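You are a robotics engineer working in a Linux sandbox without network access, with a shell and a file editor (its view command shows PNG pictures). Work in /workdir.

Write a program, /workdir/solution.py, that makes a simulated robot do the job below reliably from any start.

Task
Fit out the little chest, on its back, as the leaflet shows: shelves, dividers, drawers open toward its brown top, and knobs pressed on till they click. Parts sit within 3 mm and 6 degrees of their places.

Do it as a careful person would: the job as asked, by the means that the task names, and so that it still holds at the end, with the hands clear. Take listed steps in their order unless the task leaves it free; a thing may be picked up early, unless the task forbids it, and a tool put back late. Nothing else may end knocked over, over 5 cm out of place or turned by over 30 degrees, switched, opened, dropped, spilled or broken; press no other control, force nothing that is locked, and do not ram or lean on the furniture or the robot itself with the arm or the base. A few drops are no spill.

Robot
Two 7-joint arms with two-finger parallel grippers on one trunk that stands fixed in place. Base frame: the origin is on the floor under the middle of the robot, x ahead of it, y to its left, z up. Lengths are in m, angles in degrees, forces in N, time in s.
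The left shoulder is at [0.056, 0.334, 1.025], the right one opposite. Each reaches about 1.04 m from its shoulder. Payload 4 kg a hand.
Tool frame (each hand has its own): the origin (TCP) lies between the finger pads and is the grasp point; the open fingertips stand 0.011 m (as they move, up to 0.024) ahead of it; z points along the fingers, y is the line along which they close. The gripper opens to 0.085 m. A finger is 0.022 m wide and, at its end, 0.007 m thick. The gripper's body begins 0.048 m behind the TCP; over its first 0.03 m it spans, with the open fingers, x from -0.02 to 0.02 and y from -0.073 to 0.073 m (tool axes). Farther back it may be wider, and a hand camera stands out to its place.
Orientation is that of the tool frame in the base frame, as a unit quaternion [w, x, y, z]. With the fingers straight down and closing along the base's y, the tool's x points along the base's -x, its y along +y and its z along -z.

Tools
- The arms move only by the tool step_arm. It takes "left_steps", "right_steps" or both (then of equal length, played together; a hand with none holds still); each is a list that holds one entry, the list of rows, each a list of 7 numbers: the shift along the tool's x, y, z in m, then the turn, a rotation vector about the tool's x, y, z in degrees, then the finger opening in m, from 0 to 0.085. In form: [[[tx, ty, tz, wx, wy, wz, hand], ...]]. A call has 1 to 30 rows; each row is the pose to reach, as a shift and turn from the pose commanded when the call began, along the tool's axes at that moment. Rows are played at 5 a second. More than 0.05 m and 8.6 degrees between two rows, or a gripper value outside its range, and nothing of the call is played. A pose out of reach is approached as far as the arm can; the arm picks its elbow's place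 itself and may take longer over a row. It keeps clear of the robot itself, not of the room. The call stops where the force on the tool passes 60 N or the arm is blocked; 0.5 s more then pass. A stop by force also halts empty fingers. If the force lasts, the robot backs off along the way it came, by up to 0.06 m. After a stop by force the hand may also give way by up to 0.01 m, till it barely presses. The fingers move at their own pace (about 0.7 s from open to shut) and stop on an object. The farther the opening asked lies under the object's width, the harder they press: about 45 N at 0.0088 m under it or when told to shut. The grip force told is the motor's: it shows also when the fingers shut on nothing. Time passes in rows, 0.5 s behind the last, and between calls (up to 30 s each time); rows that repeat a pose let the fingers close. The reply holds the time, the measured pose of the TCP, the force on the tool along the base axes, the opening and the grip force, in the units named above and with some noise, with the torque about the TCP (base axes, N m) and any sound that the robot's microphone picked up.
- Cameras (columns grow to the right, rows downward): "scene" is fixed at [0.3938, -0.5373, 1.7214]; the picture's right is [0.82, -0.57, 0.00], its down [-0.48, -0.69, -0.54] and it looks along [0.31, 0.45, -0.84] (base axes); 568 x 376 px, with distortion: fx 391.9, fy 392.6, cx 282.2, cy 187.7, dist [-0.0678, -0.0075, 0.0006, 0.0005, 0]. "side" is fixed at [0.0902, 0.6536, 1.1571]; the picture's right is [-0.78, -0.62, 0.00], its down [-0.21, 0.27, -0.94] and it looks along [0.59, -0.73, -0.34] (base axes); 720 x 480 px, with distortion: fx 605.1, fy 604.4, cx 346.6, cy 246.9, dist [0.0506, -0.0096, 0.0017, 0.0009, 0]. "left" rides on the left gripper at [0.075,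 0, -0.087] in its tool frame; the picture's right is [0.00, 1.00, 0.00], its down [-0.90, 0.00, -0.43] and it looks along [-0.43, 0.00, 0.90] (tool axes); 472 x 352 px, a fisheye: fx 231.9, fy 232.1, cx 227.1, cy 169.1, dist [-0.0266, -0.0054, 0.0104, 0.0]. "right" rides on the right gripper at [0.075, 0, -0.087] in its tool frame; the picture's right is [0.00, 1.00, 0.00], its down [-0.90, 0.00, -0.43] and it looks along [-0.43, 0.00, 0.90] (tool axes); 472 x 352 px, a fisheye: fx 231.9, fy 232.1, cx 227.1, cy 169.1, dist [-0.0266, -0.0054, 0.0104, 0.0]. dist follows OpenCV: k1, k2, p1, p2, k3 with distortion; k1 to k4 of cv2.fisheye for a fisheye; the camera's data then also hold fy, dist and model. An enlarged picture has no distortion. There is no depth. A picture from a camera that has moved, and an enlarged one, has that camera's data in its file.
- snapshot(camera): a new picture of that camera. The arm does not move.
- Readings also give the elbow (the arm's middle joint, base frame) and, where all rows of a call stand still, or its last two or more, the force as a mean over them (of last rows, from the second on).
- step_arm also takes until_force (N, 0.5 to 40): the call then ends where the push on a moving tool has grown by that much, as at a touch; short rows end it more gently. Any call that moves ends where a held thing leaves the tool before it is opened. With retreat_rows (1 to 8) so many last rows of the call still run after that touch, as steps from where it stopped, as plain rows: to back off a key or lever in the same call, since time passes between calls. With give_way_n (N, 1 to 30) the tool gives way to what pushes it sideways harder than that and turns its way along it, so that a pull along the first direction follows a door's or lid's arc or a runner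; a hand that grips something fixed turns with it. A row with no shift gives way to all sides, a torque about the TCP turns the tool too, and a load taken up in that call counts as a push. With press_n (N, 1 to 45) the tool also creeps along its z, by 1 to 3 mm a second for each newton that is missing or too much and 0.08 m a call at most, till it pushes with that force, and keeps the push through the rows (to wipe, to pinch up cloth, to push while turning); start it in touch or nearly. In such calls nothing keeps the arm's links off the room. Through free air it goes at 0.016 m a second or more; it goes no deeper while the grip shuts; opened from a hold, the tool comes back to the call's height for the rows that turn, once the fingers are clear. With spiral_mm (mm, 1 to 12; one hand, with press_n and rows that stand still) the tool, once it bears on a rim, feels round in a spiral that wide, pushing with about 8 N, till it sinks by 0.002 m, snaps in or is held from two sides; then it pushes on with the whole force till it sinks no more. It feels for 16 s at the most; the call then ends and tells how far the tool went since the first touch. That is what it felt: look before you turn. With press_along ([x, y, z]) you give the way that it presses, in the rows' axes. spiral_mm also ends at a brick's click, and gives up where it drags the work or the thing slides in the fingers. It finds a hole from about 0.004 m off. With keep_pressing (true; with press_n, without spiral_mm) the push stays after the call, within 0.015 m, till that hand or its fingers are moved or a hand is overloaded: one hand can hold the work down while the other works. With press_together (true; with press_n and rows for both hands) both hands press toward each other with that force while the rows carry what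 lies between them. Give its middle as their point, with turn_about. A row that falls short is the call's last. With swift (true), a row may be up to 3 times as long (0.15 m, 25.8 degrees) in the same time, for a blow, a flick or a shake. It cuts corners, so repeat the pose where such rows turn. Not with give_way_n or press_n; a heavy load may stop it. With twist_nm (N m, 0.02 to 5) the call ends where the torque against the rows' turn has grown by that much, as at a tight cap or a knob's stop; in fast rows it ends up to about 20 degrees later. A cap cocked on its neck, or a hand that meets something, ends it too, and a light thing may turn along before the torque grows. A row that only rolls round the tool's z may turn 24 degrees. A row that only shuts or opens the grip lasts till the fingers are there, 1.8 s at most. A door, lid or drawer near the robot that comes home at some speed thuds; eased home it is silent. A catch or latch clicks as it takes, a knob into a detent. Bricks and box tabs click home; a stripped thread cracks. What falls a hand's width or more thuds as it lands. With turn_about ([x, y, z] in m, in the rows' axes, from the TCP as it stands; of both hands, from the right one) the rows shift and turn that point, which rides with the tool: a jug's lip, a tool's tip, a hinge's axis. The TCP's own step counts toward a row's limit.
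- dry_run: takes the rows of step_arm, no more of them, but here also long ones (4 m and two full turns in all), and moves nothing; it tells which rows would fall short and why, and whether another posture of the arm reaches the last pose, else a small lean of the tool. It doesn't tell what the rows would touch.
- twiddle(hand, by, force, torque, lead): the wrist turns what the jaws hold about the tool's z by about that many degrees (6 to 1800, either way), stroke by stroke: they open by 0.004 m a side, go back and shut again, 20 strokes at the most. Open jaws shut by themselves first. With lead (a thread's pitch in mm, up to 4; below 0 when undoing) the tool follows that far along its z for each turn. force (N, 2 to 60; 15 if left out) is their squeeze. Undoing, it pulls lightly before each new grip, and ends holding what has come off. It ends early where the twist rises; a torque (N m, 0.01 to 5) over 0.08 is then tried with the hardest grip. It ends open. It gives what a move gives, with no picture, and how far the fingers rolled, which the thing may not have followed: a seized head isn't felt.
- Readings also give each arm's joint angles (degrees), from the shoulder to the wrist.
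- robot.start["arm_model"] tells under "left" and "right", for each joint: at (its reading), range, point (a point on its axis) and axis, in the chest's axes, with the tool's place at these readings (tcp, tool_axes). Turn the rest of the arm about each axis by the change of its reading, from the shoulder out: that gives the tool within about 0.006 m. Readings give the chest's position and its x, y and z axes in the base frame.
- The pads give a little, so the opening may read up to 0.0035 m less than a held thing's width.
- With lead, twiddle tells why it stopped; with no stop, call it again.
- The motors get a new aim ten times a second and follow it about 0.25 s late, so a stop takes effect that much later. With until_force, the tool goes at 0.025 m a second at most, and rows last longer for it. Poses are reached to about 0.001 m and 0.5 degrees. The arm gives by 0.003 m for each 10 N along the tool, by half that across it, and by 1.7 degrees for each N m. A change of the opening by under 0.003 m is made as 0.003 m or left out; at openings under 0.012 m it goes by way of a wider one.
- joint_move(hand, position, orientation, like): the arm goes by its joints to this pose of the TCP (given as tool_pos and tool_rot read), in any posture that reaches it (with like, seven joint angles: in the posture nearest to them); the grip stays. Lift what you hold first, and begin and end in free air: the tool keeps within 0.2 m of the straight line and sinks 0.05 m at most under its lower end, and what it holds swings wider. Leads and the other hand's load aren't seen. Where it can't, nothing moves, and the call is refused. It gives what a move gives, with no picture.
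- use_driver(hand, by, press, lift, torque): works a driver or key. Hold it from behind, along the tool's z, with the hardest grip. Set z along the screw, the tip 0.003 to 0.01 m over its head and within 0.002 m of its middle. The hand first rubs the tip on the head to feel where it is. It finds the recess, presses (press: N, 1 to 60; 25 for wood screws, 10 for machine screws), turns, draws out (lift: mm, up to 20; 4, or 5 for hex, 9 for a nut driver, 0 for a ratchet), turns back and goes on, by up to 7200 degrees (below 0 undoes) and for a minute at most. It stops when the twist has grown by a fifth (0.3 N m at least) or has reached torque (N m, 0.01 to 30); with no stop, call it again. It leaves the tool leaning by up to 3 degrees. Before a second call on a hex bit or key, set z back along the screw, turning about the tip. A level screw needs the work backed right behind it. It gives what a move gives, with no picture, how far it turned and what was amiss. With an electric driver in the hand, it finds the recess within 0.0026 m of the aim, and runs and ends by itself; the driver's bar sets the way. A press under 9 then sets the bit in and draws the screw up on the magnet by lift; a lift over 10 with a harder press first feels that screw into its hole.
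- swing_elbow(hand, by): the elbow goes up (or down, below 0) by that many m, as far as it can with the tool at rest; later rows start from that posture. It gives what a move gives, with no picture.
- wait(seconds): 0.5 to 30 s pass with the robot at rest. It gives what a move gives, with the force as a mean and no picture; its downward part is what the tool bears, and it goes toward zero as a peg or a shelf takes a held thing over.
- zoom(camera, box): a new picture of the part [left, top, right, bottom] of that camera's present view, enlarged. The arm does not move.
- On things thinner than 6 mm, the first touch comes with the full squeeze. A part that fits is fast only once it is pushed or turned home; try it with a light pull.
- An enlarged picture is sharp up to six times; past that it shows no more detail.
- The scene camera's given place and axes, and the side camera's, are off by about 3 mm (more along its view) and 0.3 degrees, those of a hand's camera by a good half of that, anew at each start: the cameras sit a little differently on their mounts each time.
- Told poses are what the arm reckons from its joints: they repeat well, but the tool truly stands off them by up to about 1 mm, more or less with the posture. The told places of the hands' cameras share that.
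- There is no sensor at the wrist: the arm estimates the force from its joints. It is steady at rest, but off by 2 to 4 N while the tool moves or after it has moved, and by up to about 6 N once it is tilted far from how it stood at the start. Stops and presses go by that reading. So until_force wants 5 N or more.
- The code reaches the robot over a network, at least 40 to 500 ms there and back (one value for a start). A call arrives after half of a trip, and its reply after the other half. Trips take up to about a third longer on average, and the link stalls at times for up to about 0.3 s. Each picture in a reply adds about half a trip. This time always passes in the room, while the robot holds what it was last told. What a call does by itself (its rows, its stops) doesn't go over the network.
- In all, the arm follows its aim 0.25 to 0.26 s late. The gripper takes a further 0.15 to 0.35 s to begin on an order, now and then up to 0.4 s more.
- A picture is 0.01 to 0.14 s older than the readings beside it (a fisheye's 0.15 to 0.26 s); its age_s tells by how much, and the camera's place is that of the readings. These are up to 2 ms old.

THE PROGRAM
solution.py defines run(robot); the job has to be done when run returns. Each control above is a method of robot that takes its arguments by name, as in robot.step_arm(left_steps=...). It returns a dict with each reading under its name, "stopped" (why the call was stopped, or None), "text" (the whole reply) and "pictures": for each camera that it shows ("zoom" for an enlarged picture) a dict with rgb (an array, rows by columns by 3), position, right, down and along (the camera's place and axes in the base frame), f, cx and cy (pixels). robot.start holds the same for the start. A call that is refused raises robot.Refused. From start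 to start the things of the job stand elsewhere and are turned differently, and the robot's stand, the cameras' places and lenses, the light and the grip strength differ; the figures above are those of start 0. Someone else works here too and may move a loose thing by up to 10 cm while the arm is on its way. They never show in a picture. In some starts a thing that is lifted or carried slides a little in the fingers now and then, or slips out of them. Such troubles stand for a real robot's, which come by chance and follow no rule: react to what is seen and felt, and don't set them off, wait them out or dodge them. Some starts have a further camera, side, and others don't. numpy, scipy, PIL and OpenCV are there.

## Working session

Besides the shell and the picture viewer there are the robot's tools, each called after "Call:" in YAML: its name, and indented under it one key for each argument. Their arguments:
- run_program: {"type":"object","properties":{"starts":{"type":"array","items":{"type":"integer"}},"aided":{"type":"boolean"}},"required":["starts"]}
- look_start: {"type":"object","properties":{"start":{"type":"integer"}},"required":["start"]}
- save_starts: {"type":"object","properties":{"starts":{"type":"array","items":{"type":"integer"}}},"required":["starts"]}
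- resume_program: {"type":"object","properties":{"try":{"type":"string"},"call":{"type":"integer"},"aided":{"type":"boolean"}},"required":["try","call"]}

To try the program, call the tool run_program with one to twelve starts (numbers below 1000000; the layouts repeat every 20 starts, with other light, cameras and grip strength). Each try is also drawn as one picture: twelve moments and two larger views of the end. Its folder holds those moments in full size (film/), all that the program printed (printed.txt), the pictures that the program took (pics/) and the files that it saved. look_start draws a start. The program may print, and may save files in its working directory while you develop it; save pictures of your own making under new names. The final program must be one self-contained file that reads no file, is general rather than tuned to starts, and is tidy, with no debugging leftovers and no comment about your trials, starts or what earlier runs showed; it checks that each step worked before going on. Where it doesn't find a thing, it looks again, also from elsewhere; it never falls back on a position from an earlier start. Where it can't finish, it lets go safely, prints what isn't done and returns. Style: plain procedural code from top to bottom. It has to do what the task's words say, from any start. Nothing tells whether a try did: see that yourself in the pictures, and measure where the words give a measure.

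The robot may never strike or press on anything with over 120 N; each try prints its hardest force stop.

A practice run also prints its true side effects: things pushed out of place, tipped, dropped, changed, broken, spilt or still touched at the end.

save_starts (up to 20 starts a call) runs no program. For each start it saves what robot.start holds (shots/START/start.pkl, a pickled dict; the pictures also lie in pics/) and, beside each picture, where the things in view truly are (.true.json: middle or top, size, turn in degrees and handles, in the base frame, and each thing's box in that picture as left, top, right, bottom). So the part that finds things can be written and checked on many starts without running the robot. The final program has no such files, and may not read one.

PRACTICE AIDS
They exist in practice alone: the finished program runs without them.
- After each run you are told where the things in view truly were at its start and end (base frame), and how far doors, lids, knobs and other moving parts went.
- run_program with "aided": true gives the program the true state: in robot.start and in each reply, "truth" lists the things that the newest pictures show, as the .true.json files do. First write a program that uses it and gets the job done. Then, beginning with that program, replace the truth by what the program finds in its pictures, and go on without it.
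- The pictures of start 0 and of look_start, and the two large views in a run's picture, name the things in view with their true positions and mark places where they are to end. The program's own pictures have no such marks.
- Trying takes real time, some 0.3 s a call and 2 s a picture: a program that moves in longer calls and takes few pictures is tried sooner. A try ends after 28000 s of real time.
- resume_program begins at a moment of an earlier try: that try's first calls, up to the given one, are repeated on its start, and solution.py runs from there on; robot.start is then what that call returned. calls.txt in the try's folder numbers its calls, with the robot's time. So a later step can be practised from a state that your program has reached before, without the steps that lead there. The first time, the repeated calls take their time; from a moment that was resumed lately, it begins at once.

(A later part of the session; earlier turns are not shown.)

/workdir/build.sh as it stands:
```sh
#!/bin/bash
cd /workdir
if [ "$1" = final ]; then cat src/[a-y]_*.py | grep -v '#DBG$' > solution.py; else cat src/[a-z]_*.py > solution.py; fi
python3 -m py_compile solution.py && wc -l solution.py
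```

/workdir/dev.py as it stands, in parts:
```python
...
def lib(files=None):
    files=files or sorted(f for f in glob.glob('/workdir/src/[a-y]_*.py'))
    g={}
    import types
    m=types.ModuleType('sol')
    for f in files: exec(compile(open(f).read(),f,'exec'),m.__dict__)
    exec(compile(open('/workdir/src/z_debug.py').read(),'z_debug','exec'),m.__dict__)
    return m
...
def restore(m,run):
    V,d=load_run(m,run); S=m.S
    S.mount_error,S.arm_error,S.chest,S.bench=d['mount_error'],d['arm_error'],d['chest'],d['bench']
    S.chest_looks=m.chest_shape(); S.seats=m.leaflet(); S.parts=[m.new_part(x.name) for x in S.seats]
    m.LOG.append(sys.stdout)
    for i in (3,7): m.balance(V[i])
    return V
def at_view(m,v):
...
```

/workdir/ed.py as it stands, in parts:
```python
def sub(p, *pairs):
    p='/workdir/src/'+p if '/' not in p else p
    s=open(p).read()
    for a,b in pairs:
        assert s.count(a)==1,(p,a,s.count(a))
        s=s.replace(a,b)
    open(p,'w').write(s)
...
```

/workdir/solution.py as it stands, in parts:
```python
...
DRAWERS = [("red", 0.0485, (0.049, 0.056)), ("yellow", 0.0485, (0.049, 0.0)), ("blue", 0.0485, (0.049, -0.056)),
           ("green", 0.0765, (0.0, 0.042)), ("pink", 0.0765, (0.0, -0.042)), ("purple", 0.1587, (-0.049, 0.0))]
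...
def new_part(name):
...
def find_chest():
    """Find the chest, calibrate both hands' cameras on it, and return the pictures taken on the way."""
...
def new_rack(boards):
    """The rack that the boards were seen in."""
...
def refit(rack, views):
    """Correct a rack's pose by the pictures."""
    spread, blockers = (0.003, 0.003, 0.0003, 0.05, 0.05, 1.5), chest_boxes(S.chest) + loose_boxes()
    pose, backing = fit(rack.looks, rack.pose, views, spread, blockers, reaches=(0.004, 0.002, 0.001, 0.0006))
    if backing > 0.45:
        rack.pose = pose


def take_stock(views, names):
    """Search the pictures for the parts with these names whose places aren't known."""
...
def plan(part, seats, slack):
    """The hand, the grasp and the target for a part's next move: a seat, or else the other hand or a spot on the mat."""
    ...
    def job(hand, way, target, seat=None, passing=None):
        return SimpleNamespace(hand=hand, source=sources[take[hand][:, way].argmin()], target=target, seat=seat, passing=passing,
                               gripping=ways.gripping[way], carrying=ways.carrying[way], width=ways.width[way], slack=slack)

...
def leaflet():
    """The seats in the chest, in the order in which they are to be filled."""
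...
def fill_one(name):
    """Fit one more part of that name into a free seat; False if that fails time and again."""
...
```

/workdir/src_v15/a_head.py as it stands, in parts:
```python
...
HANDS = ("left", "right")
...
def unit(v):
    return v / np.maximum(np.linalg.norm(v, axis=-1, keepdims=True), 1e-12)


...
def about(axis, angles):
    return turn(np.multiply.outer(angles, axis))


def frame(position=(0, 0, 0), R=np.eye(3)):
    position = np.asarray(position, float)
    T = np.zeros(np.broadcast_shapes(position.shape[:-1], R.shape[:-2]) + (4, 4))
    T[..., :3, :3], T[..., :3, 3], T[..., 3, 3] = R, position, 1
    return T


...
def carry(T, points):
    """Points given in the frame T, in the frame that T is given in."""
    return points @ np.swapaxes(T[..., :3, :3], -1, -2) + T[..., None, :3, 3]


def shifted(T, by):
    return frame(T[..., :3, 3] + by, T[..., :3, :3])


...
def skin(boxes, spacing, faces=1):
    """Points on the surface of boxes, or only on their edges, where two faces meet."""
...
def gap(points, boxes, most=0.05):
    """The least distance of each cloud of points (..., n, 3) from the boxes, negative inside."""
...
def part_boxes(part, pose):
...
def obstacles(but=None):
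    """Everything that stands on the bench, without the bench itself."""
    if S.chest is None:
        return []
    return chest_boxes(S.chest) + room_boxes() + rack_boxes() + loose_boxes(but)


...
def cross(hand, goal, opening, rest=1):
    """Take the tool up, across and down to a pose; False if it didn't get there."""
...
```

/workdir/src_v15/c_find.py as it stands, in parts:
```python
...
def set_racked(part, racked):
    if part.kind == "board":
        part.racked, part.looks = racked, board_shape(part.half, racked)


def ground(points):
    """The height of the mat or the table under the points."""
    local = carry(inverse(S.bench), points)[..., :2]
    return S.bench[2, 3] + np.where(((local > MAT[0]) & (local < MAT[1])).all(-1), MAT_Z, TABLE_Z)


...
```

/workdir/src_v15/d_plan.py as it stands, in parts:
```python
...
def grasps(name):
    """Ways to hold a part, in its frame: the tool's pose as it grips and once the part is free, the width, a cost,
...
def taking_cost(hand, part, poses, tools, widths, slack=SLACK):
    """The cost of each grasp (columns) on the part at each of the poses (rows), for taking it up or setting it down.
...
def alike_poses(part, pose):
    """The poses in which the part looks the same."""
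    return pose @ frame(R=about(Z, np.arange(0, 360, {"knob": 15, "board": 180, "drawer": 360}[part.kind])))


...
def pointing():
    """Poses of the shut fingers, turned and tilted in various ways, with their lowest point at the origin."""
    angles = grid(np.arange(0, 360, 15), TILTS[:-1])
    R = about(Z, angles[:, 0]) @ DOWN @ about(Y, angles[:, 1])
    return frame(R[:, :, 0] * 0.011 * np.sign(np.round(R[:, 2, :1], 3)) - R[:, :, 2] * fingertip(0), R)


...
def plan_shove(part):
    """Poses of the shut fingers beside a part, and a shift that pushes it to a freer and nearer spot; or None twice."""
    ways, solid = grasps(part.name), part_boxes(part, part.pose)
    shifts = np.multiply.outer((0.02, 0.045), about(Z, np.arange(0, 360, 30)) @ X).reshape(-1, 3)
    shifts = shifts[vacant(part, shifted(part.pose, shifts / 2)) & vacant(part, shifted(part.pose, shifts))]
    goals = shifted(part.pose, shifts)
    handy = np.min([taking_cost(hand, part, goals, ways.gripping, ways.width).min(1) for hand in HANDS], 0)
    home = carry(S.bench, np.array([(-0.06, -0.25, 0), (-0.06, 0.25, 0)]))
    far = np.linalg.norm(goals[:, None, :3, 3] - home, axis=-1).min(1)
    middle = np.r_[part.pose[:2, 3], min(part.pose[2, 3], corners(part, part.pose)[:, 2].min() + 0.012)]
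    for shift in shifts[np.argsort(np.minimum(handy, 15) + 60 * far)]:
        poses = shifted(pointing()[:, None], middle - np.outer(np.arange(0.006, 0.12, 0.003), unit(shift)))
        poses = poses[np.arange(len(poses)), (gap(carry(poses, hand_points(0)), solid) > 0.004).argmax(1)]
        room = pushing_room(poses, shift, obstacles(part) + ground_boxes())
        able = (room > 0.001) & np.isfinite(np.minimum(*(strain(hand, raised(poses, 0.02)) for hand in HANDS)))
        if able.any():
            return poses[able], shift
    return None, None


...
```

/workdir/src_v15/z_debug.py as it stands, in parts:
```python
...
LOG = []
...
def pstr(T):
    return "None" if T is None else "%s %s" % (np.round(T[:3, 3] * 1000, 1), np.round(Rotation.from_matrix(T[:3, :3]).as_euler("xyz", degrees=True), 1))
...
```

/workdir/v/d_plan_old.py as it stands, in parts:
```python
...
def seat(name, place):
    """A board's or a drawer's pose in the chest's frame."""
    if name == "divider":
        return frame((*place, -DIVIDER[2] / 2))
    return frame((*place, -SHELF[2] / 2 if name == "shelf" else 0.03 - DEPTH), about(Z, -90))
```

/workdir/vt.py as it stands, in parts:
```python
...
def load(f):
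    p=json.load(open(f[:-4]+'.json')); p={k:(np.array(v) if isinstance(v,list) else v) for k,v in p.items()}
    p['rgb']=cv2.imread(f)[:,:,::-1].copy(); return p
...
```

View /workdir/v/a.png

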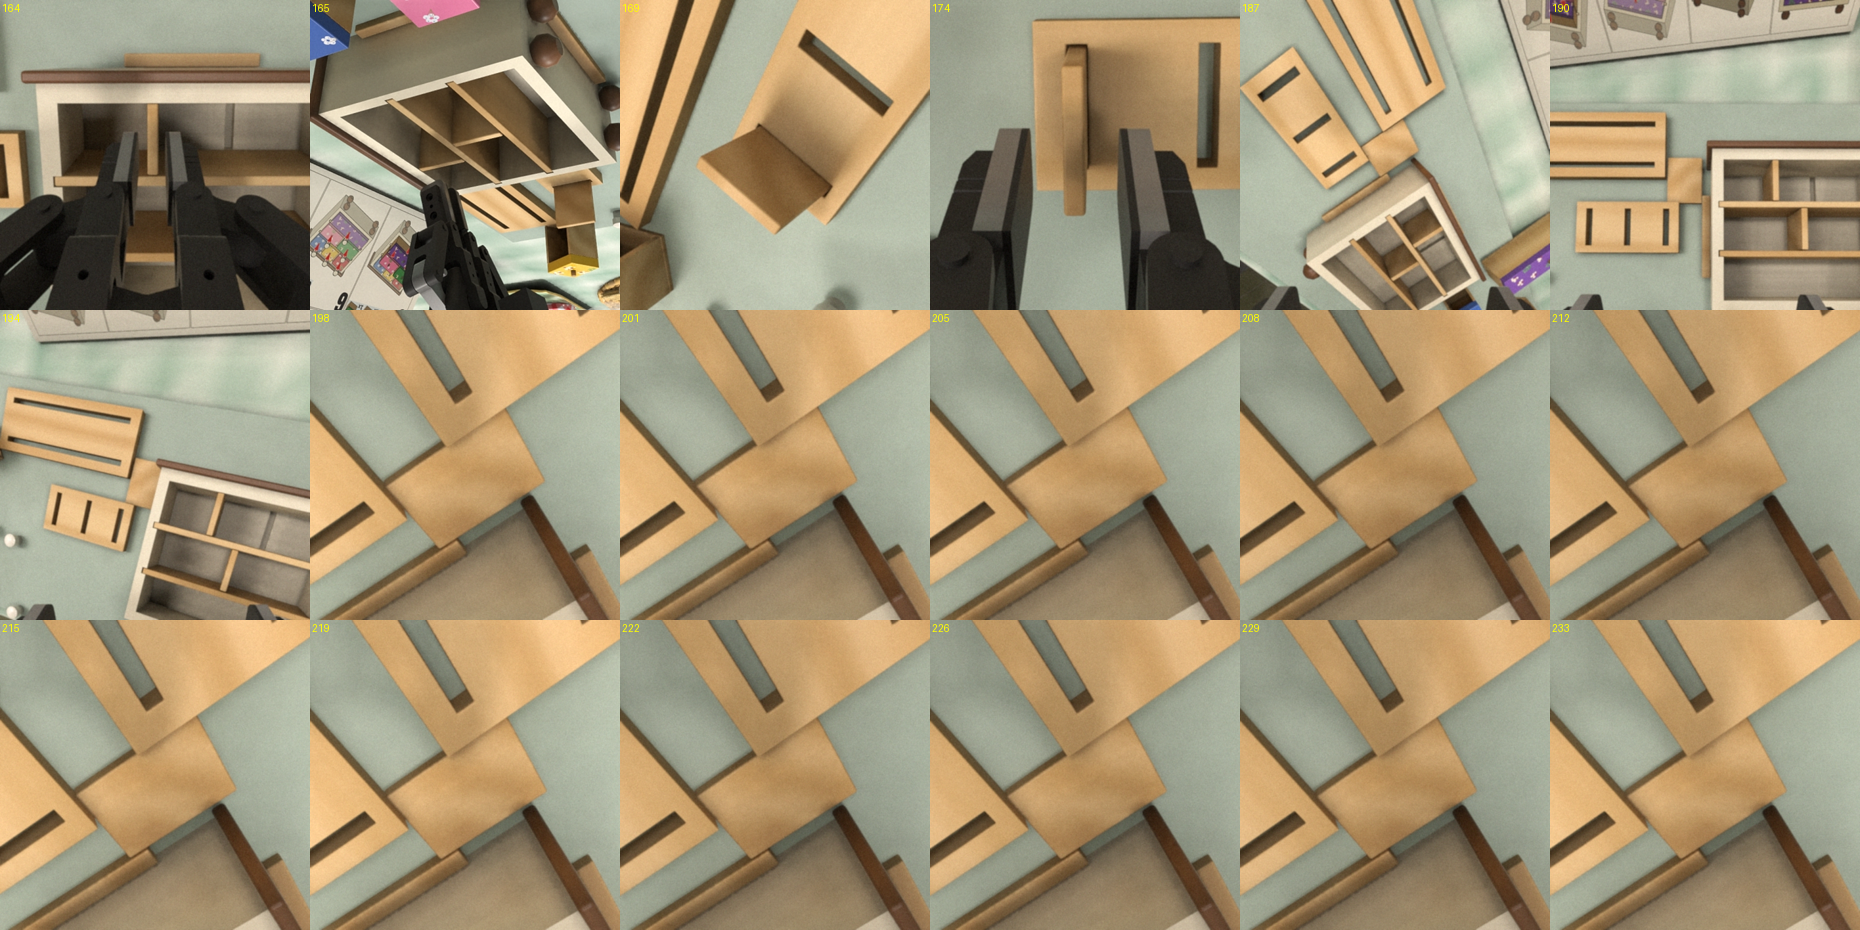

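```bash
cd /workdir && cp solution.py solution_final_v15.py && sed -n '/^def fingertip/,/^def posture/p' solution.py; sed -n '/^def push_along/,/^def straighten/p' solution.py; sed -n '/^def travel/,/^def holding/p' solution.py; ls *.py | tr '\n' ' '
```

```text
def fingertip(opening):
    """How far the fingertips stand ahead of the TCP."""
    return np.sqrt(0.05715 ** 2 - (opening / 2 - 0.0054) ** 2) - 0.0325


def finger_boxes(opening):
    tip, inner = fingertip(opening), opening / 2
    return [box((-0.011, side * inner, tip - 0.038), (0.011, side * (inner + thick), tip - short))
            for side in (-1, 1) for thick, short in ((0.0075, 0), (0.014, 0.014))]


def body_boxes(opening):
    tip, inner = fingertip(opening), opening / 2
    boxes = [box((-0.02, -0.04, -0.08), (0.02, 0.04, -0.048)),
             box((-0.04, -0.042, -0.16), (0.04, 0.042, -0.08)),
             box((-0.057, -0.02, -0.122), (-0.04, 0.02, -0.082)),
             box((0.04, -0.047, -0.166), (0.08, 0.047, -0.136))]
    for side in (-1, 1):
        boxes.append(box((-0.02, side * (inner + 0.002), tip - 0.058), (0.02, side * min(inner + 0.033, 0.073), tip - 0.038)))
        boxes.append(box((-0.02, side * 0.005, -0.08), (0.02, side * min(inner + 0.058, 0.073), tip - 0.058)))
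    return boxes


def hand_at(pose, opening):
    return [(pose @ T, half) for T, half in finger_boxes(opening) + body_boxes(opening)]


@lru_cache(None)
def hand_points(opening):
    """Points on the hand, its camera and the wrist, in the tool's frame."""
    camera = box((0.066, -0.016, -0.116), (0.099, 0.016, -0.08))
    wrist = box((-0.04, -0.04, -0.35), (0.04, 0.04, -0.19))
    return np.concatenate([skin(finger_boxes(opening), 0.012), skin(body_boxes(opening) + [camera], 0.04),
                           skin([wrist], 0.08)])


def chest_boxes(T):
    """The chest's walls, back, brown top and feet, and the battens that hold it."""
    boxes = [box((-OUTER[0], -OUTER[1], MAT_Z), (OUTER[0], OUTER[1], -DEPTH), T),
             box((OUTER[0], -0.098, MAT_Z), (OUTER[0] + 0.007, 0.098, 0.002), T),
             box((-0.096, -0.052, MAT_Z), (0.102, 0.052, MAT_Z + 0.012), T),
             box((-0.05, -0.106, MAT_Z), (0.05, 0.106, MAT_Z + 0.012), T)]
    for side in (-1, 1):
        boxes.append(box((side * INNER[0], -OUTER[1], MAT_Z), (side * OUTER[0], OUTER[1], 0), T))
        boxes.append(box((-OUTER[0], side * INNER[1], MAT_Z), (OUTER[0], side * OUTER[1], 0), T))
        boxes.append(box((-0.104, side * 0.06, MAT_Z), (-OUTER[0], side * 0.084, -0.004), T))
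    return boxes


def ground_boxes():
    return [box(MAT[0] + (TABLE_Z,), MAT[1] + (MAT_Z,), S.bench), box((-0.18, -0.62, -0.2), (0.6, 1.0, TABLE_Z), S.bench)]


def room_boxes():
    """The leaflet, the oven, the crockery and the wall round the bench."""
    easel = S.bench @ frame((0.183, 0, TABLE_Z), about(Y, 33))
    return [box((0, -0.12, 0), (0.15, 0.345, 0.32), easel),
            box((0.33, -0.48, TABLE_Z), (0.7, -0.11, 0.19), S.bench),
            box((0.23, 0.335, TABLE_Z), (0.7, 0.9, 0.03), S.bench),
            box((-1.0, -0.9, -0.8), (1.0, ROOM_WALL, 1.0), S.bench)]


def part_boxes(part, pose):
    boxes = [(pose, part.half)]
    if part.kind == "knob":
        boxes = [(pose @ frame(R=R), part.half * (1, 0.42, 1)) for R in about(Z, np.arange(0, 180, 45))]
    if part.kind == "drawer":
        top = part.half[2]
        boxes.append(box((-PEG_RADIUS, -PEG_RADIUS, top), (PEG_RADIUS, PEG_RADIUS, top + PEG_HEIGHT), pose))
    return boxes


def rack_boxes():
    return [(rack.pose @ T, half) for rack in S.racks.values() for T, half in rack.bars]


def loose_boxes(but=None):
    held = [load.part for load in S.load.values() if load]
    return [b for part in S.parts if part.pose is not None and part is not but and not any(part is h for h in held)
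            for b in part_boxes(part, part.pose)]


def obstacles(but=None):
    """Everything that stands on the bench, without the bench itself."""
    if S.chest is None:
        return []
    return chest_boxes(S.chest) + room_boxes() + rack_boxes() + loose_boxes(but)


# ---------------------------------------------------------------- the arms

def posture(hand, T):
def push_along(part, poses, by, step):
    """Lower shut fingers to one of the poses and push the part sideways with them."""
    hand, start = reach_in(part, poses, by)
    if hand:
        if sink(hand, start, 8) < 0.003:
            move(hand, shifted(start, by), step=step, rest=1, touching=True, until_force=8)
            move(hand, shifted(S.aim[hand], -0.006 * unit(by)), step=0.003)
        rise(hand, 0.04)


def shove(part):
    """Push a part that no grasp can get at to a better spot."""
    poses, shift = plan_shove(part)
    if shift is not None:
        push_along(part, poses, shift + 0.005 * unit(shift), 0.005)
        part.spot = part.spot + shift / 2


def straighten(seat):
def travel(hand, goal, opening=None):
    """Take the tool to a pose in free air, with the other arm out of the way; False if it didn't get there."""
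    make_room(hand, goal)
    for _ in range(2):
        if cross(hand, goal, S.opening[hand] if opening is None else opening):
            return True
        if S.load[hand] and not holding(hand):
            break
    return False


def holding(hand):
base0.py base1.py dev.py e1.py e2.py ed.py endmont.py exp_joint.py fitchest.py foot.py gl.py holdcases.py holdtest.py holdtest2.py holdtest3.py holdview.py holdview2.py htest.py huestat.py hunttest.py kbias.py kset.py ktest.py kview.py lastview.py lg.py mark.py mont.py nonetest.py ov.py pecks.py pecks2.py plantest.py rack.py regress.py room.py rows.py sheet.py showfit.py sl.py sol_v8.py solution.py solution_final_v14.py solution_final_v15.py stocktest.py t1.py t2.py t3.py t4.py t5.py t6.py t7.py t8.py t9.py tint.py tint2.py truescore.py truth.py vt.py z_debug_plain.py 
```

```bash
cd /workdir && cat > nooktest.py <<'EOF'
from dev import *
import os
from multiprocessing import Pool
def scene(m,run,name,placed):
    S=m.S; V=restore(m,run); m.LOG[:]=[open(os.devnull,'w')]
    v=next(v for v in V if sum(p[2] for p in v.parts if p[0]==name)==placed and any(l and v.parts[l[0]][0]==name for l in v.load.values()))
    at_view(m,v); part=next(l.part for l in S.load.values() if l); S.load={h:None for h in m.HANDS}
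    m.set_racked(part,False); part.adrift=False; part.misses=0
    return part
def free(m,part,T):
    pts=m.carry(T,m.skin(m.part_boxes(part,np.eye(4)),0.003))
    return m.gap(pts,m.obstacles(part),0.002)>0.0002 and np.ptp(m.ground(pts))==0
def graspable(m,part):
    ways=m.grasps(part.name); src=m.alike_poses(part,part.pose)[::3 if part.kind=='knob' else 1]
    return any(np.isfinite(m.taking_cost(h,part,src,ways.gripping,ways.width,s)).any() for s in (m.SLACK,m.TIGHT) for h in m.HANDS)
def samples(m,part,n,seed,region):
    rnd=np.random.default_rng(seed); S=m.S; out=[]
    while len(out)<n:
        p=S.chest[:3,3]+(rnd.uniform(*region[0]),rnd.uniform(*region[1]),0)
        R=m.about(m.Z,rnd.uniform(0,360))@m.about(m.X,90)
        p[2]=m.ground(p[None])[0]+np.abs(R[2])@part.half+0.0003
        T=m.frame(p,R)
        if free(m,part,T): out.append(T)
    return out
def work(job):
    run,name,placed,n,region=job
    m=lib(); S=m.S; part=scene(m,run,name,placed); res=[]
    for T in samples(m,part,n,placed,region):
        part.pose=T; t=time.process_time(); steps=''
        for k in range(4):
            if graspable(m,part): steps+='G'; break
            poses,shift=m.plan_shove(part)[:2]
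            if shift is None: steps+='X'; break
            steps+='s'; part.pose=m.shifted(part.pose,shift)
        res.append((steps,np.round((T[:2,3]-S.chest[:2,3])*1000).astype(int).tolist(),time.process_time()-t))
    from collections import Counter
    return '%s %s %d: %s max cpu %.0f  stuck %s'%(run,name,placed,dict(Counter(r[0] for r in res)),max(r[2] for r in res),[r[1] for r in res if r[0][-1]!='G'])
if __name__=='__main__':
    near=((-0.10,0.17),(0.09,0.20))
    jobs=[('022_start4238','divider',2,60,near),('022_start4223','divider',0,60,near),('022_start4238','knob',2,40,((-0.12,0.14),(-0.13,0.3))),('022_start4223','shelf',0,25,((-0.15,0.17),(-0.2,0.35)))]
    with Pool(2) as p: print('\n'.join(p.map(work,jobs,1)))
EOF
OMP_NUM_THREADS=1 timeout 575 python3 nooktest.py
```

```text
022_start4238 divider 2: {'G': 44, 'sG': 13, 'X': 2, 'ssG': 1} max cpu 5  stuck [[-53, 133], [-45, 136]]
022_start4223 divider 0: {'G': 60} max cpu 0  stuck []
022_start4238 knob 2: {'G': 32, 'sX': 1, 'X': 1, 'ssX': 1, 'ssG': 2, 'sssG': 1, 'ssss': 1, 'sG': 1} max cpu 18  stuck [[-71, -106], [59, 109], [135, 62], [133, 18]]
022_start4223 shelf 0: {'ssG': 1, 'G': 23, 'sG': 1} max cpu 1  stuck []
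```

```bash
cd /workdir && python3 - <<'EOF'
from ed import *
sub('d_plan.py',('''    for shift in shifts[np.argsort(np.minimum(handy, 15) + 60 * far)]:
        poses = shifted(pointing()[:, None], middle - np.outer(np.arange(0.006, 0.12, 0.003), unit(shift)))
''','''    for shift, aside in product(shifts[np.argsort(np.minimum(handy, 15) + 60 * far)], (0, -0.007, 0.007)):
        track = middle + aside * np.cross(Z, unit(shift)) - np.outer(np.arange(0.006, 0.12, 0.003), unit(shift))
        poses = shifted(pointing()[:, None], track)
'''))
EOF
cat > nook1.py <<'EOF'
from nooktest import *
m=lib(); S=m.S; part=scene(m,'022_start4238','divider',2)
print(m.pstr(S.chest),[m.pstr(r.pose) for r in S.racks.values()])
for dx,dy,yaw in ((0,0,176),(.001,0,176),(0,-.001,175),(-.001,.001,177)):
    part.pose=m.frame((0.748+dx+S.chest[0,3]-.68,0.124+dy+S.chest[1,3],S.chest[2,3]+m.MAT_Z+.003),m.about(m.Z,yaw+90)@m.about(m.X,90))
    for k in range(4):
        t=time.process_time()
        if graspable(m,part): print('  graspable'); break
        poses,shift=m.plan_shove(part)[:2]
        print(m.pstr(part.pose),shift,None if poses is None else len(poses),'%.0f s'%(time.process_time()-t))
        if shift is None: break
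        part.pose=m.shifted(part.pose,shift)
EOF
OMP_NUM_THREADS=1 python3 nook1.py; OMP_NUM_THREADS=1 timeout 500 python3 nooktest.py
```

```text
[679.4   0.1 831.3] [-0.  0.  0.] ['[789.8 245.1 774.8] [ 0.  -0.  90.1]', '[689.5 190.1 774.8] [0.  0.  0.1]']
  graspable
  graspable
  graspable
  graspable
022_start4238 divider 2: {'G': 44, 'sG': 16} max cpu 10  stuck []
022_start4223 divider 0: {'G': 60} max cpu 0  stuck []
022_start4238 knob 2: {'G': 32, 'sG': 3, 'ssG': 3, 'sssG': 1, 'ssss': 1} max cpu 19  stuck [[133, 18]]
022_start4223 shelf 0: {'ssG': 1, 'G': 23, 'sG': 1} max cpu 1  stuck []
```

```bash
cd /workdir && cat > nook1.py <<'EOF'
from nooktest import *
m=lib(); S=m.S; part=scene(m,'022_start4238','divider',2)
seats=[s for s in S.seats if s.name=='divider' and s.part is None]
for dx,dy,yaw in ((0,0,176),(.001,0,176),(0,-.001,175),(-.001,.001,177),(-.0015,0,176)):
    part.pose=m.frame((0.748+dx+S.chest[0,3]-.68,0.124+dy+S.chest[1,3],S.chest[2,3]+m.MAT_Z+.003),m.about(m.Z,yaw+90)@m.about(m.X,90))
    ways=m.grasps(part.name); src=m.alike_poses(part,part.pose)
    for s in (m.SLACK,m.TIGHT):
        c={h:m.taking_cost(h,part,src,ways.gripping,ways.width,s) for h in m.HANDS}
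        t=time.process_time(); job=m.plan(part,seats,s)
        print(dx,dy,s,{h:int(np.isfinite(c[h]).sum()) for h in c},job and (job.hand,job.width,m.pstr(job.source@job.gripping),job.seat is not None),'%.1f s'%(time.process_time()-t))
    t=time.process_time(); poses,shift=m.plan_shove(part)[:2]
    print('  shove',shift,None if poses is None else len(poses),'%.0f s'%(time.process_time()-t))
EOF
OMP_NUM_THREADS=1 python3 nook1.py; sed -n '/^def cross/,/^def other/p' solution.py;  sed -n '/^def route/,/^def cross/p' solution.py
```

```text
0 0 0.007 {'left': 0, 'right': 0} None 5.9 s
0 0 0.003 {'left': 8, 'right': 0} None 6.7 s
  shove [0.02 0.   0.  ] 2 2 s
0.001 0 0.007 {'left': 0, 'right': 0} None 6.0 s
0.001 0 0.003 {'left': 8, 'right': 0} None 6.8 s
  shove [0.02 0.   0.  ] 2 3 s
0 -0.001 0.007 {'left': 0, 'right': 0} None 5.9 s
0 -0.001 0.003 {'left': 8, 'right': 0} None 6.6 s
  shove [0.02 0.   0.  ] 2 2 s
-0.001 0.001 0.007 {'left': 0, 'right': 0} None 6.0 s
-0.001 0.001 0.003 {'left': 12, 'right': 0} None 6.9 s
  shove [0.02 0.   0.  ] 6 1 s
-0.0015 0 0.007 {'left': 0, 'right': 0} None 5.8 s
-0.0015 0 0.003 {'left': 8, 'right': 0} None 6.5 s
  shove [0.02 0.   0.  ] 2 1 s
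def cross(hand, goal, opening, rest=1):
    """Take the tool up, across and down to a pose; False if it didn't get there."""
    start = S.aim[hand]
    first, last = route(hand, goal, max(opening, S.opening[hand]))
    if (first[2, 3] > start[2, 3] or opening != S.opening[hand]) and not play(hand, straight(start, first), opening):
        return False
    return swing(hand, last) and move(hand, goal, rest=rest)


def other(hand):
def route(hand, goal, opening):
    """Poses over the tool and over the goal, just high enough for the swing between them to clear everything."""
    start, load = S.aim[hand], S.load[hand]
    points = hand_points(opening)
    if load:
        points = np.concatenate([points, carry(load.hold, skin([(np.eye(4), load.part.half)], 0.02))])
    boxes = obstacles() + (ground_boxes() if S.chest is not None else [])
    best = -np.inf, None
    for height in min(start[2, 3], goal[2, 3]) + np.arange(0, 0.22, 0.015):
        ends = within_reach(hand, np.array([raised(pose, max(height - pose[2, 3], 0)) for pose in (start, goal)]))
        room = gap(carry(swept(hand, *ends), points), boxes).min()
        if room > best[0] + 0.002:
            best = room, ends
        if room > 0.02:
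            break
    return best[1]


def swing(hand, goal):
    """Go to a pose by the joints, with the elbow up; False if the arm didn't get there."""
    x, y, z, w = Rotation.from_matrix(goal[:3, :3]).as_quat()
    like = posture(hand, goal).angles * ((-1, 1, 1, 1, 1, 1, 1) if hand == "left" else (1, 1, -1, 1, -1, 1, -1))
    try:
        stopped = heed(S.robot.joint_move(hand=hand, position=(goal[:3, 3] - S.arm_error[hand]).tolist(),
                                          orientation=[w, x, y, z], like=like.tolist()))
    except S.robot.Refused:
        return play(hand, along(swept(hand, S.aim[hand], goal)))
    S.aim[hand] = tool(hand) if stopped else goal
    return not stopped


def cross(hand, goal, opening, rest=1):
```

```bash
cd /workdir && cat > src/z_resume.py <<'EOF'


def fit_out():
    views = find_chest()
    S.seats = leaflet()
    S.parts = [new_part(seat.name) for seat in S.seats]
    for name, c, yaw in (("shelf", (.110, .245, 0), 90), ("divider", (.010, .19, 0), 0)):
        B = [p for p in S.parts if p.name == name]
        for b in B:
            b.slot = frame(S.chest[:3, 3] + c, about(Z, yaw)); set_racked(b, False)
        S.racks[name] = new_rack(B); refit(S.racks[name], views)
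    for k in (0, 1, 3, 4):
        S.seats[k].part = S.parts[k]; S.parts[k].placed = True; S.parts[k].pose = S.seats[k].pose
    take_stock(views, [c for c, _, _ in DRAWERS] + ["knob"])
    S.parts[2].spot = S.chest[:3, 3] + (0.04, 0.12, -0.03)
    print("divider", fill_one("divider"))
EOF
./build.sh; sed -n '/^def wake/,/^# ---/p' solution.py
```

```text
2262 solution.py
def wake(robot):
    S.robot, S.reading = robot, robot.start
    S.arm_error = {hand: np.zeros(3) for hand in HANDS}
    S.aim = {hand: tool(hand) for hand in HANDS}
    S.opening = {hand: FULL_OPEN for hand in HANDS}
    S.load = {hand: None for hand in HANDS}
    trunk = np.array(robot.start["chest position"])
    S.shoulder = {hand: trunk + robot.start["arm_model"][hand]["point"][1] for hand in HANDS}
    S.lens = {hand: robot.start["pictures"][hand] for hand in HANDS}
    S.mount = {hand: inverse(tool(hand)) @ told_camera(S.lens[hand]) for hand in HANDS}
    S.mount_error = {hand: np.eye(4) for hand in HANDS}
    S.gain = {hand: np.ones(3) for hand in HANDS}
    S.chest, S.bench, S.parts, S.racks, S.clicked, S.rounds = None, None, [], {}, False, 0


# ---------------------------------------------------------------- taking pictures
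```

Call:
resume_program:
  try: "023_start4244"
  call: 159

```text
start 4244: the program crashed; ended at 283 s after 0 calls; force stops 0; side effects: none; picture: runs/024_start4244/film.png
truly, at the start (base frame, m): chest shelf middle [0.765, 0.245, 0.794], turned -90.0 degrees; chest shelf middle [0.815, 0.245, 0.794], turned -90.0 degrees; chest divider middle [0.69, 0.235, 0.797], turned -90.0 degrees; chest divider middle [0.69, 0.19, 0.797], turned -90.0 degrees; chest divider middle [0.69, 0.145, 0.797], turned -90.0 degrees; red little drawer middle [0.711, -0.462, 0.794], turned -103.0 degrees; yellow little drawer middle [0.748, 0.373, 0.803], turned -148.0 degrees; blue little drawer middle [0.715, -0.17, 0.803], turned 0.0 degrees; green little drawer middle [0.793, -0.292, 0.803], turned -46.0 degrees; pink little drawer middle [0.62, -0.185, 0.803], turned -90.0 degrees; purple little drawer middle [0.866, -0.146, 0.802], turned 180.0 degrees; drawer knob middle [0.75, -0.377, 0.778], turned -30.0 degrees; drawer knob middle [0.619, -0.391, 0.778], turned 151.0 degrees; drawer knob middle [0.682, 0.373, 0.778], turned -165.0 degrees; drawer knob middle [0.63, 0.296, 0.778], turned -167.0 degrees; drawer knob middle [0.529, 0.272, 0.778], turned 12.0 degrees
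truly, at the end (base frame, m): chest shelf middle [0.655, 0.0, 0.806], turned -90.0 degrees; chest shelf middle [0.705, 0.0, 0.806], turned -90.0 degrees; chest divider middle [0.748, 0.124, 0.772], turned 176.0 degrees; chest divider middle [0.729, 0.028, 0.803], turned -90.0 degrees; chest divider middle [0.68, 0.0, 0.803], turned -90.0 degrees; red little drawer middle [0.711, -0.462, 0.794], turned -103.0 degrees; yellow little drawer middle [0.748, 0.373, 0.803], turned -148.0 degrees; blue little drawer middle [0.715, -0.17, 0.803], turned 0.0 degrees; green little drawer middle [0.793, -0.292, 0.803], turned -46.0 degrees; pink little drawer middle [0.62, -0.185, 0.803], turned -90.0 degrees; purple little drawer middle [0.866, -0.146, 0.802], turned 180.0 degrees; drawer knob middle [0.75, -0.377, 0.778], turned -30.0 degrees; drawer knob middle [0.619, -0.391, 0.778], turned 151.0 degrees; drawer knob middle [0.682, 0.373, 0.778], turned -165.0 degrees; drawer knob middle [0.63, 0.296, 0.778], turned -167.0 degrees; drawer knob middle [0.529, 0.272, 0.778], turned 12.0 degrees
Traceback (most recent call last):
  File "solution.py", line 2170, in run
    wake(robot)
    ~~~~^^^^^^^
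  File "solution.py", line 477, in wake
    S.lens = {hand: robot.start["pictures"][hand] for hand in HANDS}
                    ~~~~~~~~~~~~~~~~~~~~~~~^^^^^^
KeyError: 'left'
```

```bash
cd /workdir && python3 - <<'EOF'
import pickle,glob
s=pickle.load(open(sorted(glob.glob('shots/*/start.pkl'))[0],'rb'))
pts={h:[[float(x) for x in p] for p in s['arm_model'][h]['point']] for h in ('left','right')}
open('src/z_resume.py','a').write('''

_wake = wake
def wake(robot):
    robot.start.setdefault("arm_model", {h: dict(point=p) for h, p in %r.items()})
    robot.start["pictures"] = {h: robot.snapshot(camera=h)["pictures"][h] for h in HANDS}
    _wake(robot)
''' % pts)
EOF
./build.sh
```

```text
2269 solution.py
```

Call:
resume_program:
  try: "023_start4244"
  call: 159

```text
start 4244: the program ran to its end; ended at 614 s after 86 calls; force stops 0; side effects: none; picture: runs/025_start4244/film.png
truly, at the start (base frame, m): chest shelf middle [0.765, 0.245, 0.794], turned -90.0 degrees; chest shelf middle [0.815, 0.245, 0.794], turned -90.0 degrees; chest divider middle [0.69, 0.235, 0.797], turned -90.0 degrees; chest divider middle [0.69, 0.19, 0.797], turned -90.0 degrees; chest divider middle [0.69, 0.145, 0.797], turned -90.0 degrees; red little drawer middle [0.711, -0.462, 0.794], turned -103.0 degrees; yellow little drawer middle [0.748, 0.373, 0.803], turned -148.0 degrees; blue little drawer middle [0.715, -0.17, 0.803], turned 0.0 degrees; green little drawer middle [0.793, -0.292, 0.803], turned -46.0 degrees; pink little drawer middle [0.62, -0.185, 0.803], turned -90.0 degrees; purple little drawer middle [0.866, -0.146, 0.802], turned 180.0 degrees; drawer knob middle [0.75, -0.377, 0.778], turned -30.0 degrees; drawer knob middle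 [0.619, -0.391, 0.778], turned 151.0 degrees; drawer knob middle [0.682, 0.373, 0.778], turned -165.0 degrees; drawer knob middle [0.63, 0.296, 0.778], turned -167.0 degrees; drawer knob middle [0.529, 0.272, 0.778], turned 12.0 degrees
truly, at the end (base frame, m): chest shelf middle [0.655, 0.0, 0.806], turned -90.0 degrees; chest shelf middle [0.705, 0.0, 0.806], turned -90.0 degrees; chest divider middle [0.748, 0.124, 0.772], turned 176.0 degrees; chest divider middle [0.729, 0.028, 0.803], turned -90.0 degrees; chest divider middle [0.68, 0.0, 0.803], turned -90.0 degrees; red little drawer middle [0.711, -0.462, 0.794], turned -103.0 degrees; yellow little drawer middle [0.748, 0.373, 0.803], turned -148.0 degrees; blue little drawer middle [0.715, -0.17, 0.803], turned 0.0 degrees; green little drawer middle [0.793, -0.292, 0.803], turned -46.0 degrees; pink little drawer middle [0.62, -0.185, 0.803], turned -90.0 degrees; purple little drawer middle [0.866, -0.146, 0.802], turned 180.0 degrees; drawer knob middle [0.75, -0.377, 0.778], turned -30.0 degrees; drawer knob middle [0.619, -0.391, 0.778], turned 151.0 degrees; drawer knob middle [0.682, 0.373, 0.778], turned -165.0 degrees; drawer knob middle [0.63, 0.296, 0.778], turned -167.0 degrees; drawer knob middle [0.529, 0.272, 0.778], turned 12.0 degrees
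divider False
Not done: divider, red, yellow, blue, green, pink, purple, knob, knob, knob, knob, knob, knob
```

```bash
cd /workdir && grep -v " \. view" runs/025_start4244/log.txt | sed -n '/hunt/,$p' | cut -c1-200 | head -40
```

```text
[ 42  386.6 c 87.0] hunt 0.100 [0.7204, 0.1193, 0.8009] False v11 divider [748.6 123.2 771.7] [-89.9  -0.   90. ] [(0.19, 0.04), (0.26, 0.07), (0.09, 0.03), (0.06, 0.01), (0.12, -0.03), (0.17, -0.04)]
[ 43  400.1 c 87.2]    . l n0 [0.726 0.153 0.9  ] err [-0.1  0.7  0.3] 0.1 F [0.6, 1.3, -0.6] M [-0.38, 0.1, -0.16] w85.3 q [-1, 47, -24, 72, -54] ey0.32  {'joint': 1} 
[ 44  401.1 c 87.2]    . l n2 [0.726 0.153 0.9  ] err [-0.2  0.3  0.4] 0.2 F [0.6, 1.2, -0.3] M [-0.36, 0.12, -0.16] w85.3 q [-1, 47, -24, 72, -54] ey0.32   
[ 45  401.1 c 88.9] inspect divider [748.  121.8 769.6] [89.9 -0.3 89.4] [(0.71, 1.4), (0.77, 1.43), (0.71, 1.41), (0.78, 1.43), (0.78, 1.43), (0.78, 1.43)]
[ 45  401.1 c 97.2] JOB divider None
[ 45  401.1 c103.8] SHOVE divider None
[ 46  418.8 c103.9]    . l n0 [0.726 0.151 0.897] err [-0.4  0.3 -0.2] 0.2 F [0.6, 1.1, -0.7] M [-0.39, 0.17, -0.11] w85.3 q [-1, 48, -24, 72, -54] ey0.31  {'joint': 1} 
[ 47  419.8 c103.9]    . l n2 [0.726 0.152 0.897] err [-0.3  0.5  0.3] 0.1 F [0.4, 0.9, -0.7] M [-0.38, 0.15, -0.1] w85.3 q [-1, 48, -24, 72, -54] ey0.31   
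[ 48  419.8 c106.0] inspect divider [748.2 121.9 769.4] [-88.9  -0.4  88.5] [(0.32, 0.83), (0.51, 1.05), (0.71, 1.41), (0.77, 1.44), (0.77, 1.44), (0.77, 1.44)]
[ 48  419.8 c114.9] JOB divider None
[ 48  419.8 c119.6] SHOVE divider None
[ 49  436.6 c119.8]    . l n0 [0.726 0.152 0.897] err [-0.6  0.4  0.3] 0.1 F [0.6, 0.9, -0.6] M [-0.36, 0.18, -0.11] w85.3 q [-1, 48, -24, 72, -54] ey0.31  {'joint': 1} 
[ 50  437.6 c119.8]    . l n2 [0.726 0.152 0.897] err [-0.6  0.4  0.3] 0.1 F [0.9, 0.9, -0.5] M [-0.36, 0.22, -0.12] w85.3 q [-1, 48, -24, 72, -54] ey0.31   
[ 51  437.6 c121.7] inspect divider [748.  122.  769.5] [-89.9  -0.3  89.3] [(0.31, 0.83), (0.43, 0.9), (0.71, 1.4), (0.79, 1.43), (0.79, 1.43), (0.79, 1.43)]
[ 51  437.6 c129.6] JOB divider None
[ 51  437.6 c134.2] SHOVE divider None
[ 52  453.0 c134.3]    . l n0 [0.726 0.152 0.897] err [-0.4  0.3  0.2] 0.1 F [0.7, 1.1, -0.7] M [-0.4, 0.19, -0.11] w85.3 q [-1, 48, -24, 72, -54] ey0.31  {'joint': 1} 
[ 53  454.0 c134.3]    . l n2 [0.726 0.152 0.897] err [-0.4  0.3  0.2] 0.1 F [0.6, 1.1, -0.8] M [-0.4, 0.18, -0.11] w85.3 q [-1, 48, -24, 72, -54] ey0.31   
[ 54  454.0 c136.0] inspect divider [748.1 122.  769.5] [-89.   -0.5  88.5] [(0.32, 0.83), (0.5, 1.04), (0.71, 1.4), (0.78, 1.44), (0.77, 1.44), (0.77, 1.44)]
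[ 54  454.0 c143.6] JOB divider None
[ 54  454.0 c147.9] SHOVE divider None
[ 55  468.6 c148.1]    . l n0 [0.726 0.152 0.897] err [-0.5  0.3  0.2] 0.1 F [0.6, 1.3, -0.5] M [-0.39, 0.16, -0.1] w85.3 q [-1, 48, -24, 72, -54] ey0.31  {'joint': 1} 
[ 56  469.6 c148.1]    . l n2 [0.726 0.152 0.897] err [-0.5  0.3  0.2] 0.1 F [0.7, 1.2, -0.5] M [-0.38, 0.19, -0.11] w85.3 q [-1, 48, -24, 72, -54] ey0.31   
[ 57  469.6 c149.7] inspect divider [748.2 121.9 769.4] [-88.9  -0.4  88.5] [(0.28, 0.68), (0.52, 0.83), (0.73, 1.41), (0.79, 1.43), (0.79, 1.44), (0.79, 1.43)]
[ 57  469.6 c156.8] JOB divider None
[ 57  469.6 c161.0] SHOVE divider None
[ 58  483.7 c161.2]    . l n0 [0.726 0.152 0.897] err [-0.5  0.4  0.4] 0.1 F [0.6, 1.2, -0.7] M [-0.39, 0.17, -0.1] w85.3 q [-1, 48, -24, 72, -54] ey0.31  {'joint': 1} 
[ 59  484.6 c161.2]    . l n2 [0.726 0.152 0.897] err [-0.5  0.5  0.4] 0.1 F [0.4, 1.2, -0.7] M [-0.39, 0.13, -0.08] w85.3 q [-1, 48, -24, 72, -54] ey0.31   
[ 60  484.6 c163.1] inspect divider [748.2 122.  769.4] [-88.9  -0.5  88.4] [(0.31, 0.82), (0.5, 1.04), (0.78, 1.43), (0.78, 1.43), (0.79, 1.43), (0.78, 1.43)]
[ 60  484.6 c171.7] JOB divider None
[ 60  484.6 c176.5] SHOVE divider None
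[ 61  501.0 c176.6]    . l n0 [0.726 0.152 0.897] err [-0.5  0.4  0.3] 0.1 F [0.4, 1.3, -0.6] M [-0.39, 0.15, -0.1] w85.3 q [-1, 48, -24, 72, -54] ey0.31  {'joint': 1} 
[ 62  502.0 c176.6]    . l n2 [0.726 0.152 0.897] err [-0.5  0.4  0.3] 0.1 F [0.1, 1.4, -0.5] M [-0.41, 0.11, -0.08] w85.3 q [-1, 48, -24, 72, -54] ey0.31   
[ 63  502.0 c178.6] inspect divider [748.2 122.  769.3] [-88.9  -0.3  88.5] [(0.31, 0.68), (0.53, 0.81), (0.72, 1.41), (0.78, 1.43), (0.78, 1.43), (0.78, 1.43)]
[ 63  502.0 c186.9] JOB divider None
[ 63  502.0 c191.5] SHOVE divider None
[ 64  517.9 c191.6]    . l n0 [0.726 0.152 0.897] err [-0.5  0.3  0.4] 0.1 F [0.3, 1.2, -0.8] M [-0.4, 0.12, -0.09] w85.3 q [-1, 48, -24, 72, -54] ey0.31  {'joint': 1} 
[ 65  518.9 c191.6]    . l n2 [0.726 0.152 0.897] err [-0.5  0.3  0.4] 0.1 F [0.4, 1.4, -0.9] M [-0.42, 0.14, -0.09] w85.3 q [-1, 48, -24, 72, -54] ey0.31   
[ 66  518.9 c193.4] inspect divider [748.1 122.  769.5] [-88.9  -0.4  88.5] [(0.28, 0.83), (0.49, 1.04), (0.79, 1.44), (0.79, 1.44), (0.79, 1.44), (0.79, 1.44)]
[ 66  518.9 c201.7] JOB divider None
```

```bash
cd /workdir && ls && ls src && cat build.sh && wc -l src/*.py && diff -r src src_v15 | head -80
```

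```text
__pycache__
base0.py
base1.py
build.sh
cmp.png
dev.py
e1.py
e2.py
ed.py
end_019.png
end_020.png
endmont.py
exp_joint.py
fitchest.py
foot.py
gl.py
holdcases.py
holdtest.py
holdtest2.py
holdtest3.py
holdview.py
holdview2.py
htest.py
huestat.py
hunttest.py
kbias.py
knobs_4208.png
kset.py
ktest.py
kview.py
lastview.py
lg.py
mark.py
mont.py
nonetest.py
nook1.py
nooktest.py
ov.py
pecks.py
pecks2.py
pics
plantest.py
rack.py
regress.py
room.py
rows.py
runs
sheet.py
sheet_019_start4205.png
sheet_019_start4208.png
shelf_4214.png
shots
showfit.py
sl.py
sol_v8.py
solution.py
solution_final_v14.py
solution_final_v15.py
src
src_v10
src_v11
src_v12
src_v13
src_v14
src_v15
src_v8
src_v9
start0
stocktest.py
t1.py
t2.py
t3.py
t4.py
t5.py
t6.py
t7.py
t8.py
t9.py
tint.py
tint2.py
truescore.py
truth.py
v
vt.py
z_debug_plain.py
a_head.py
b_vision.py
c_find.py
d_plan.py
e_work.py
z_debug.py
z_resume.py
#!/bin/bash
cd /workdir
if [ "$1" = final ]; then cat src/[a-y]_*.py | grep -v '#DBG$' > solution.py; else cat src/[a-z]_*.py > solution.py; fi
python3 -m py_compile solution.py && wc -l solution.py
   548 src/a_head.py
   427 src/b_vision.py
   449 src/c_find.py
   272 src/d_plan.py
   486 src/e_work.py
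    64 src/z_debug.py
    23 src/z_resume.py
  2269 total
diff -r src/d_plan.py src_v15/d_plan.py
254,256c254,255
<     for shift, aside in product(shifts[np.argsort(np.minimum(handy, 15) + 60 * far)], (0, -0.007, 0.007)):
<         track = middle + aside * np.cross(Z, unit(shift)) - np.outer(np.arange(0.006, 0.12, 0.003), unit(shift))
<         poses = shifted(pointing()[:, None], track)
---
>     for shift in shifts[np.argsort(np.minimum(handy, 15) + 60 * far)]:
>         poses = shifted(pointing()[:, None], middle - np.outer(np.arange(0.006, 0.12, 0.003), unit(shift)))
Only in src: z_resume.py
```

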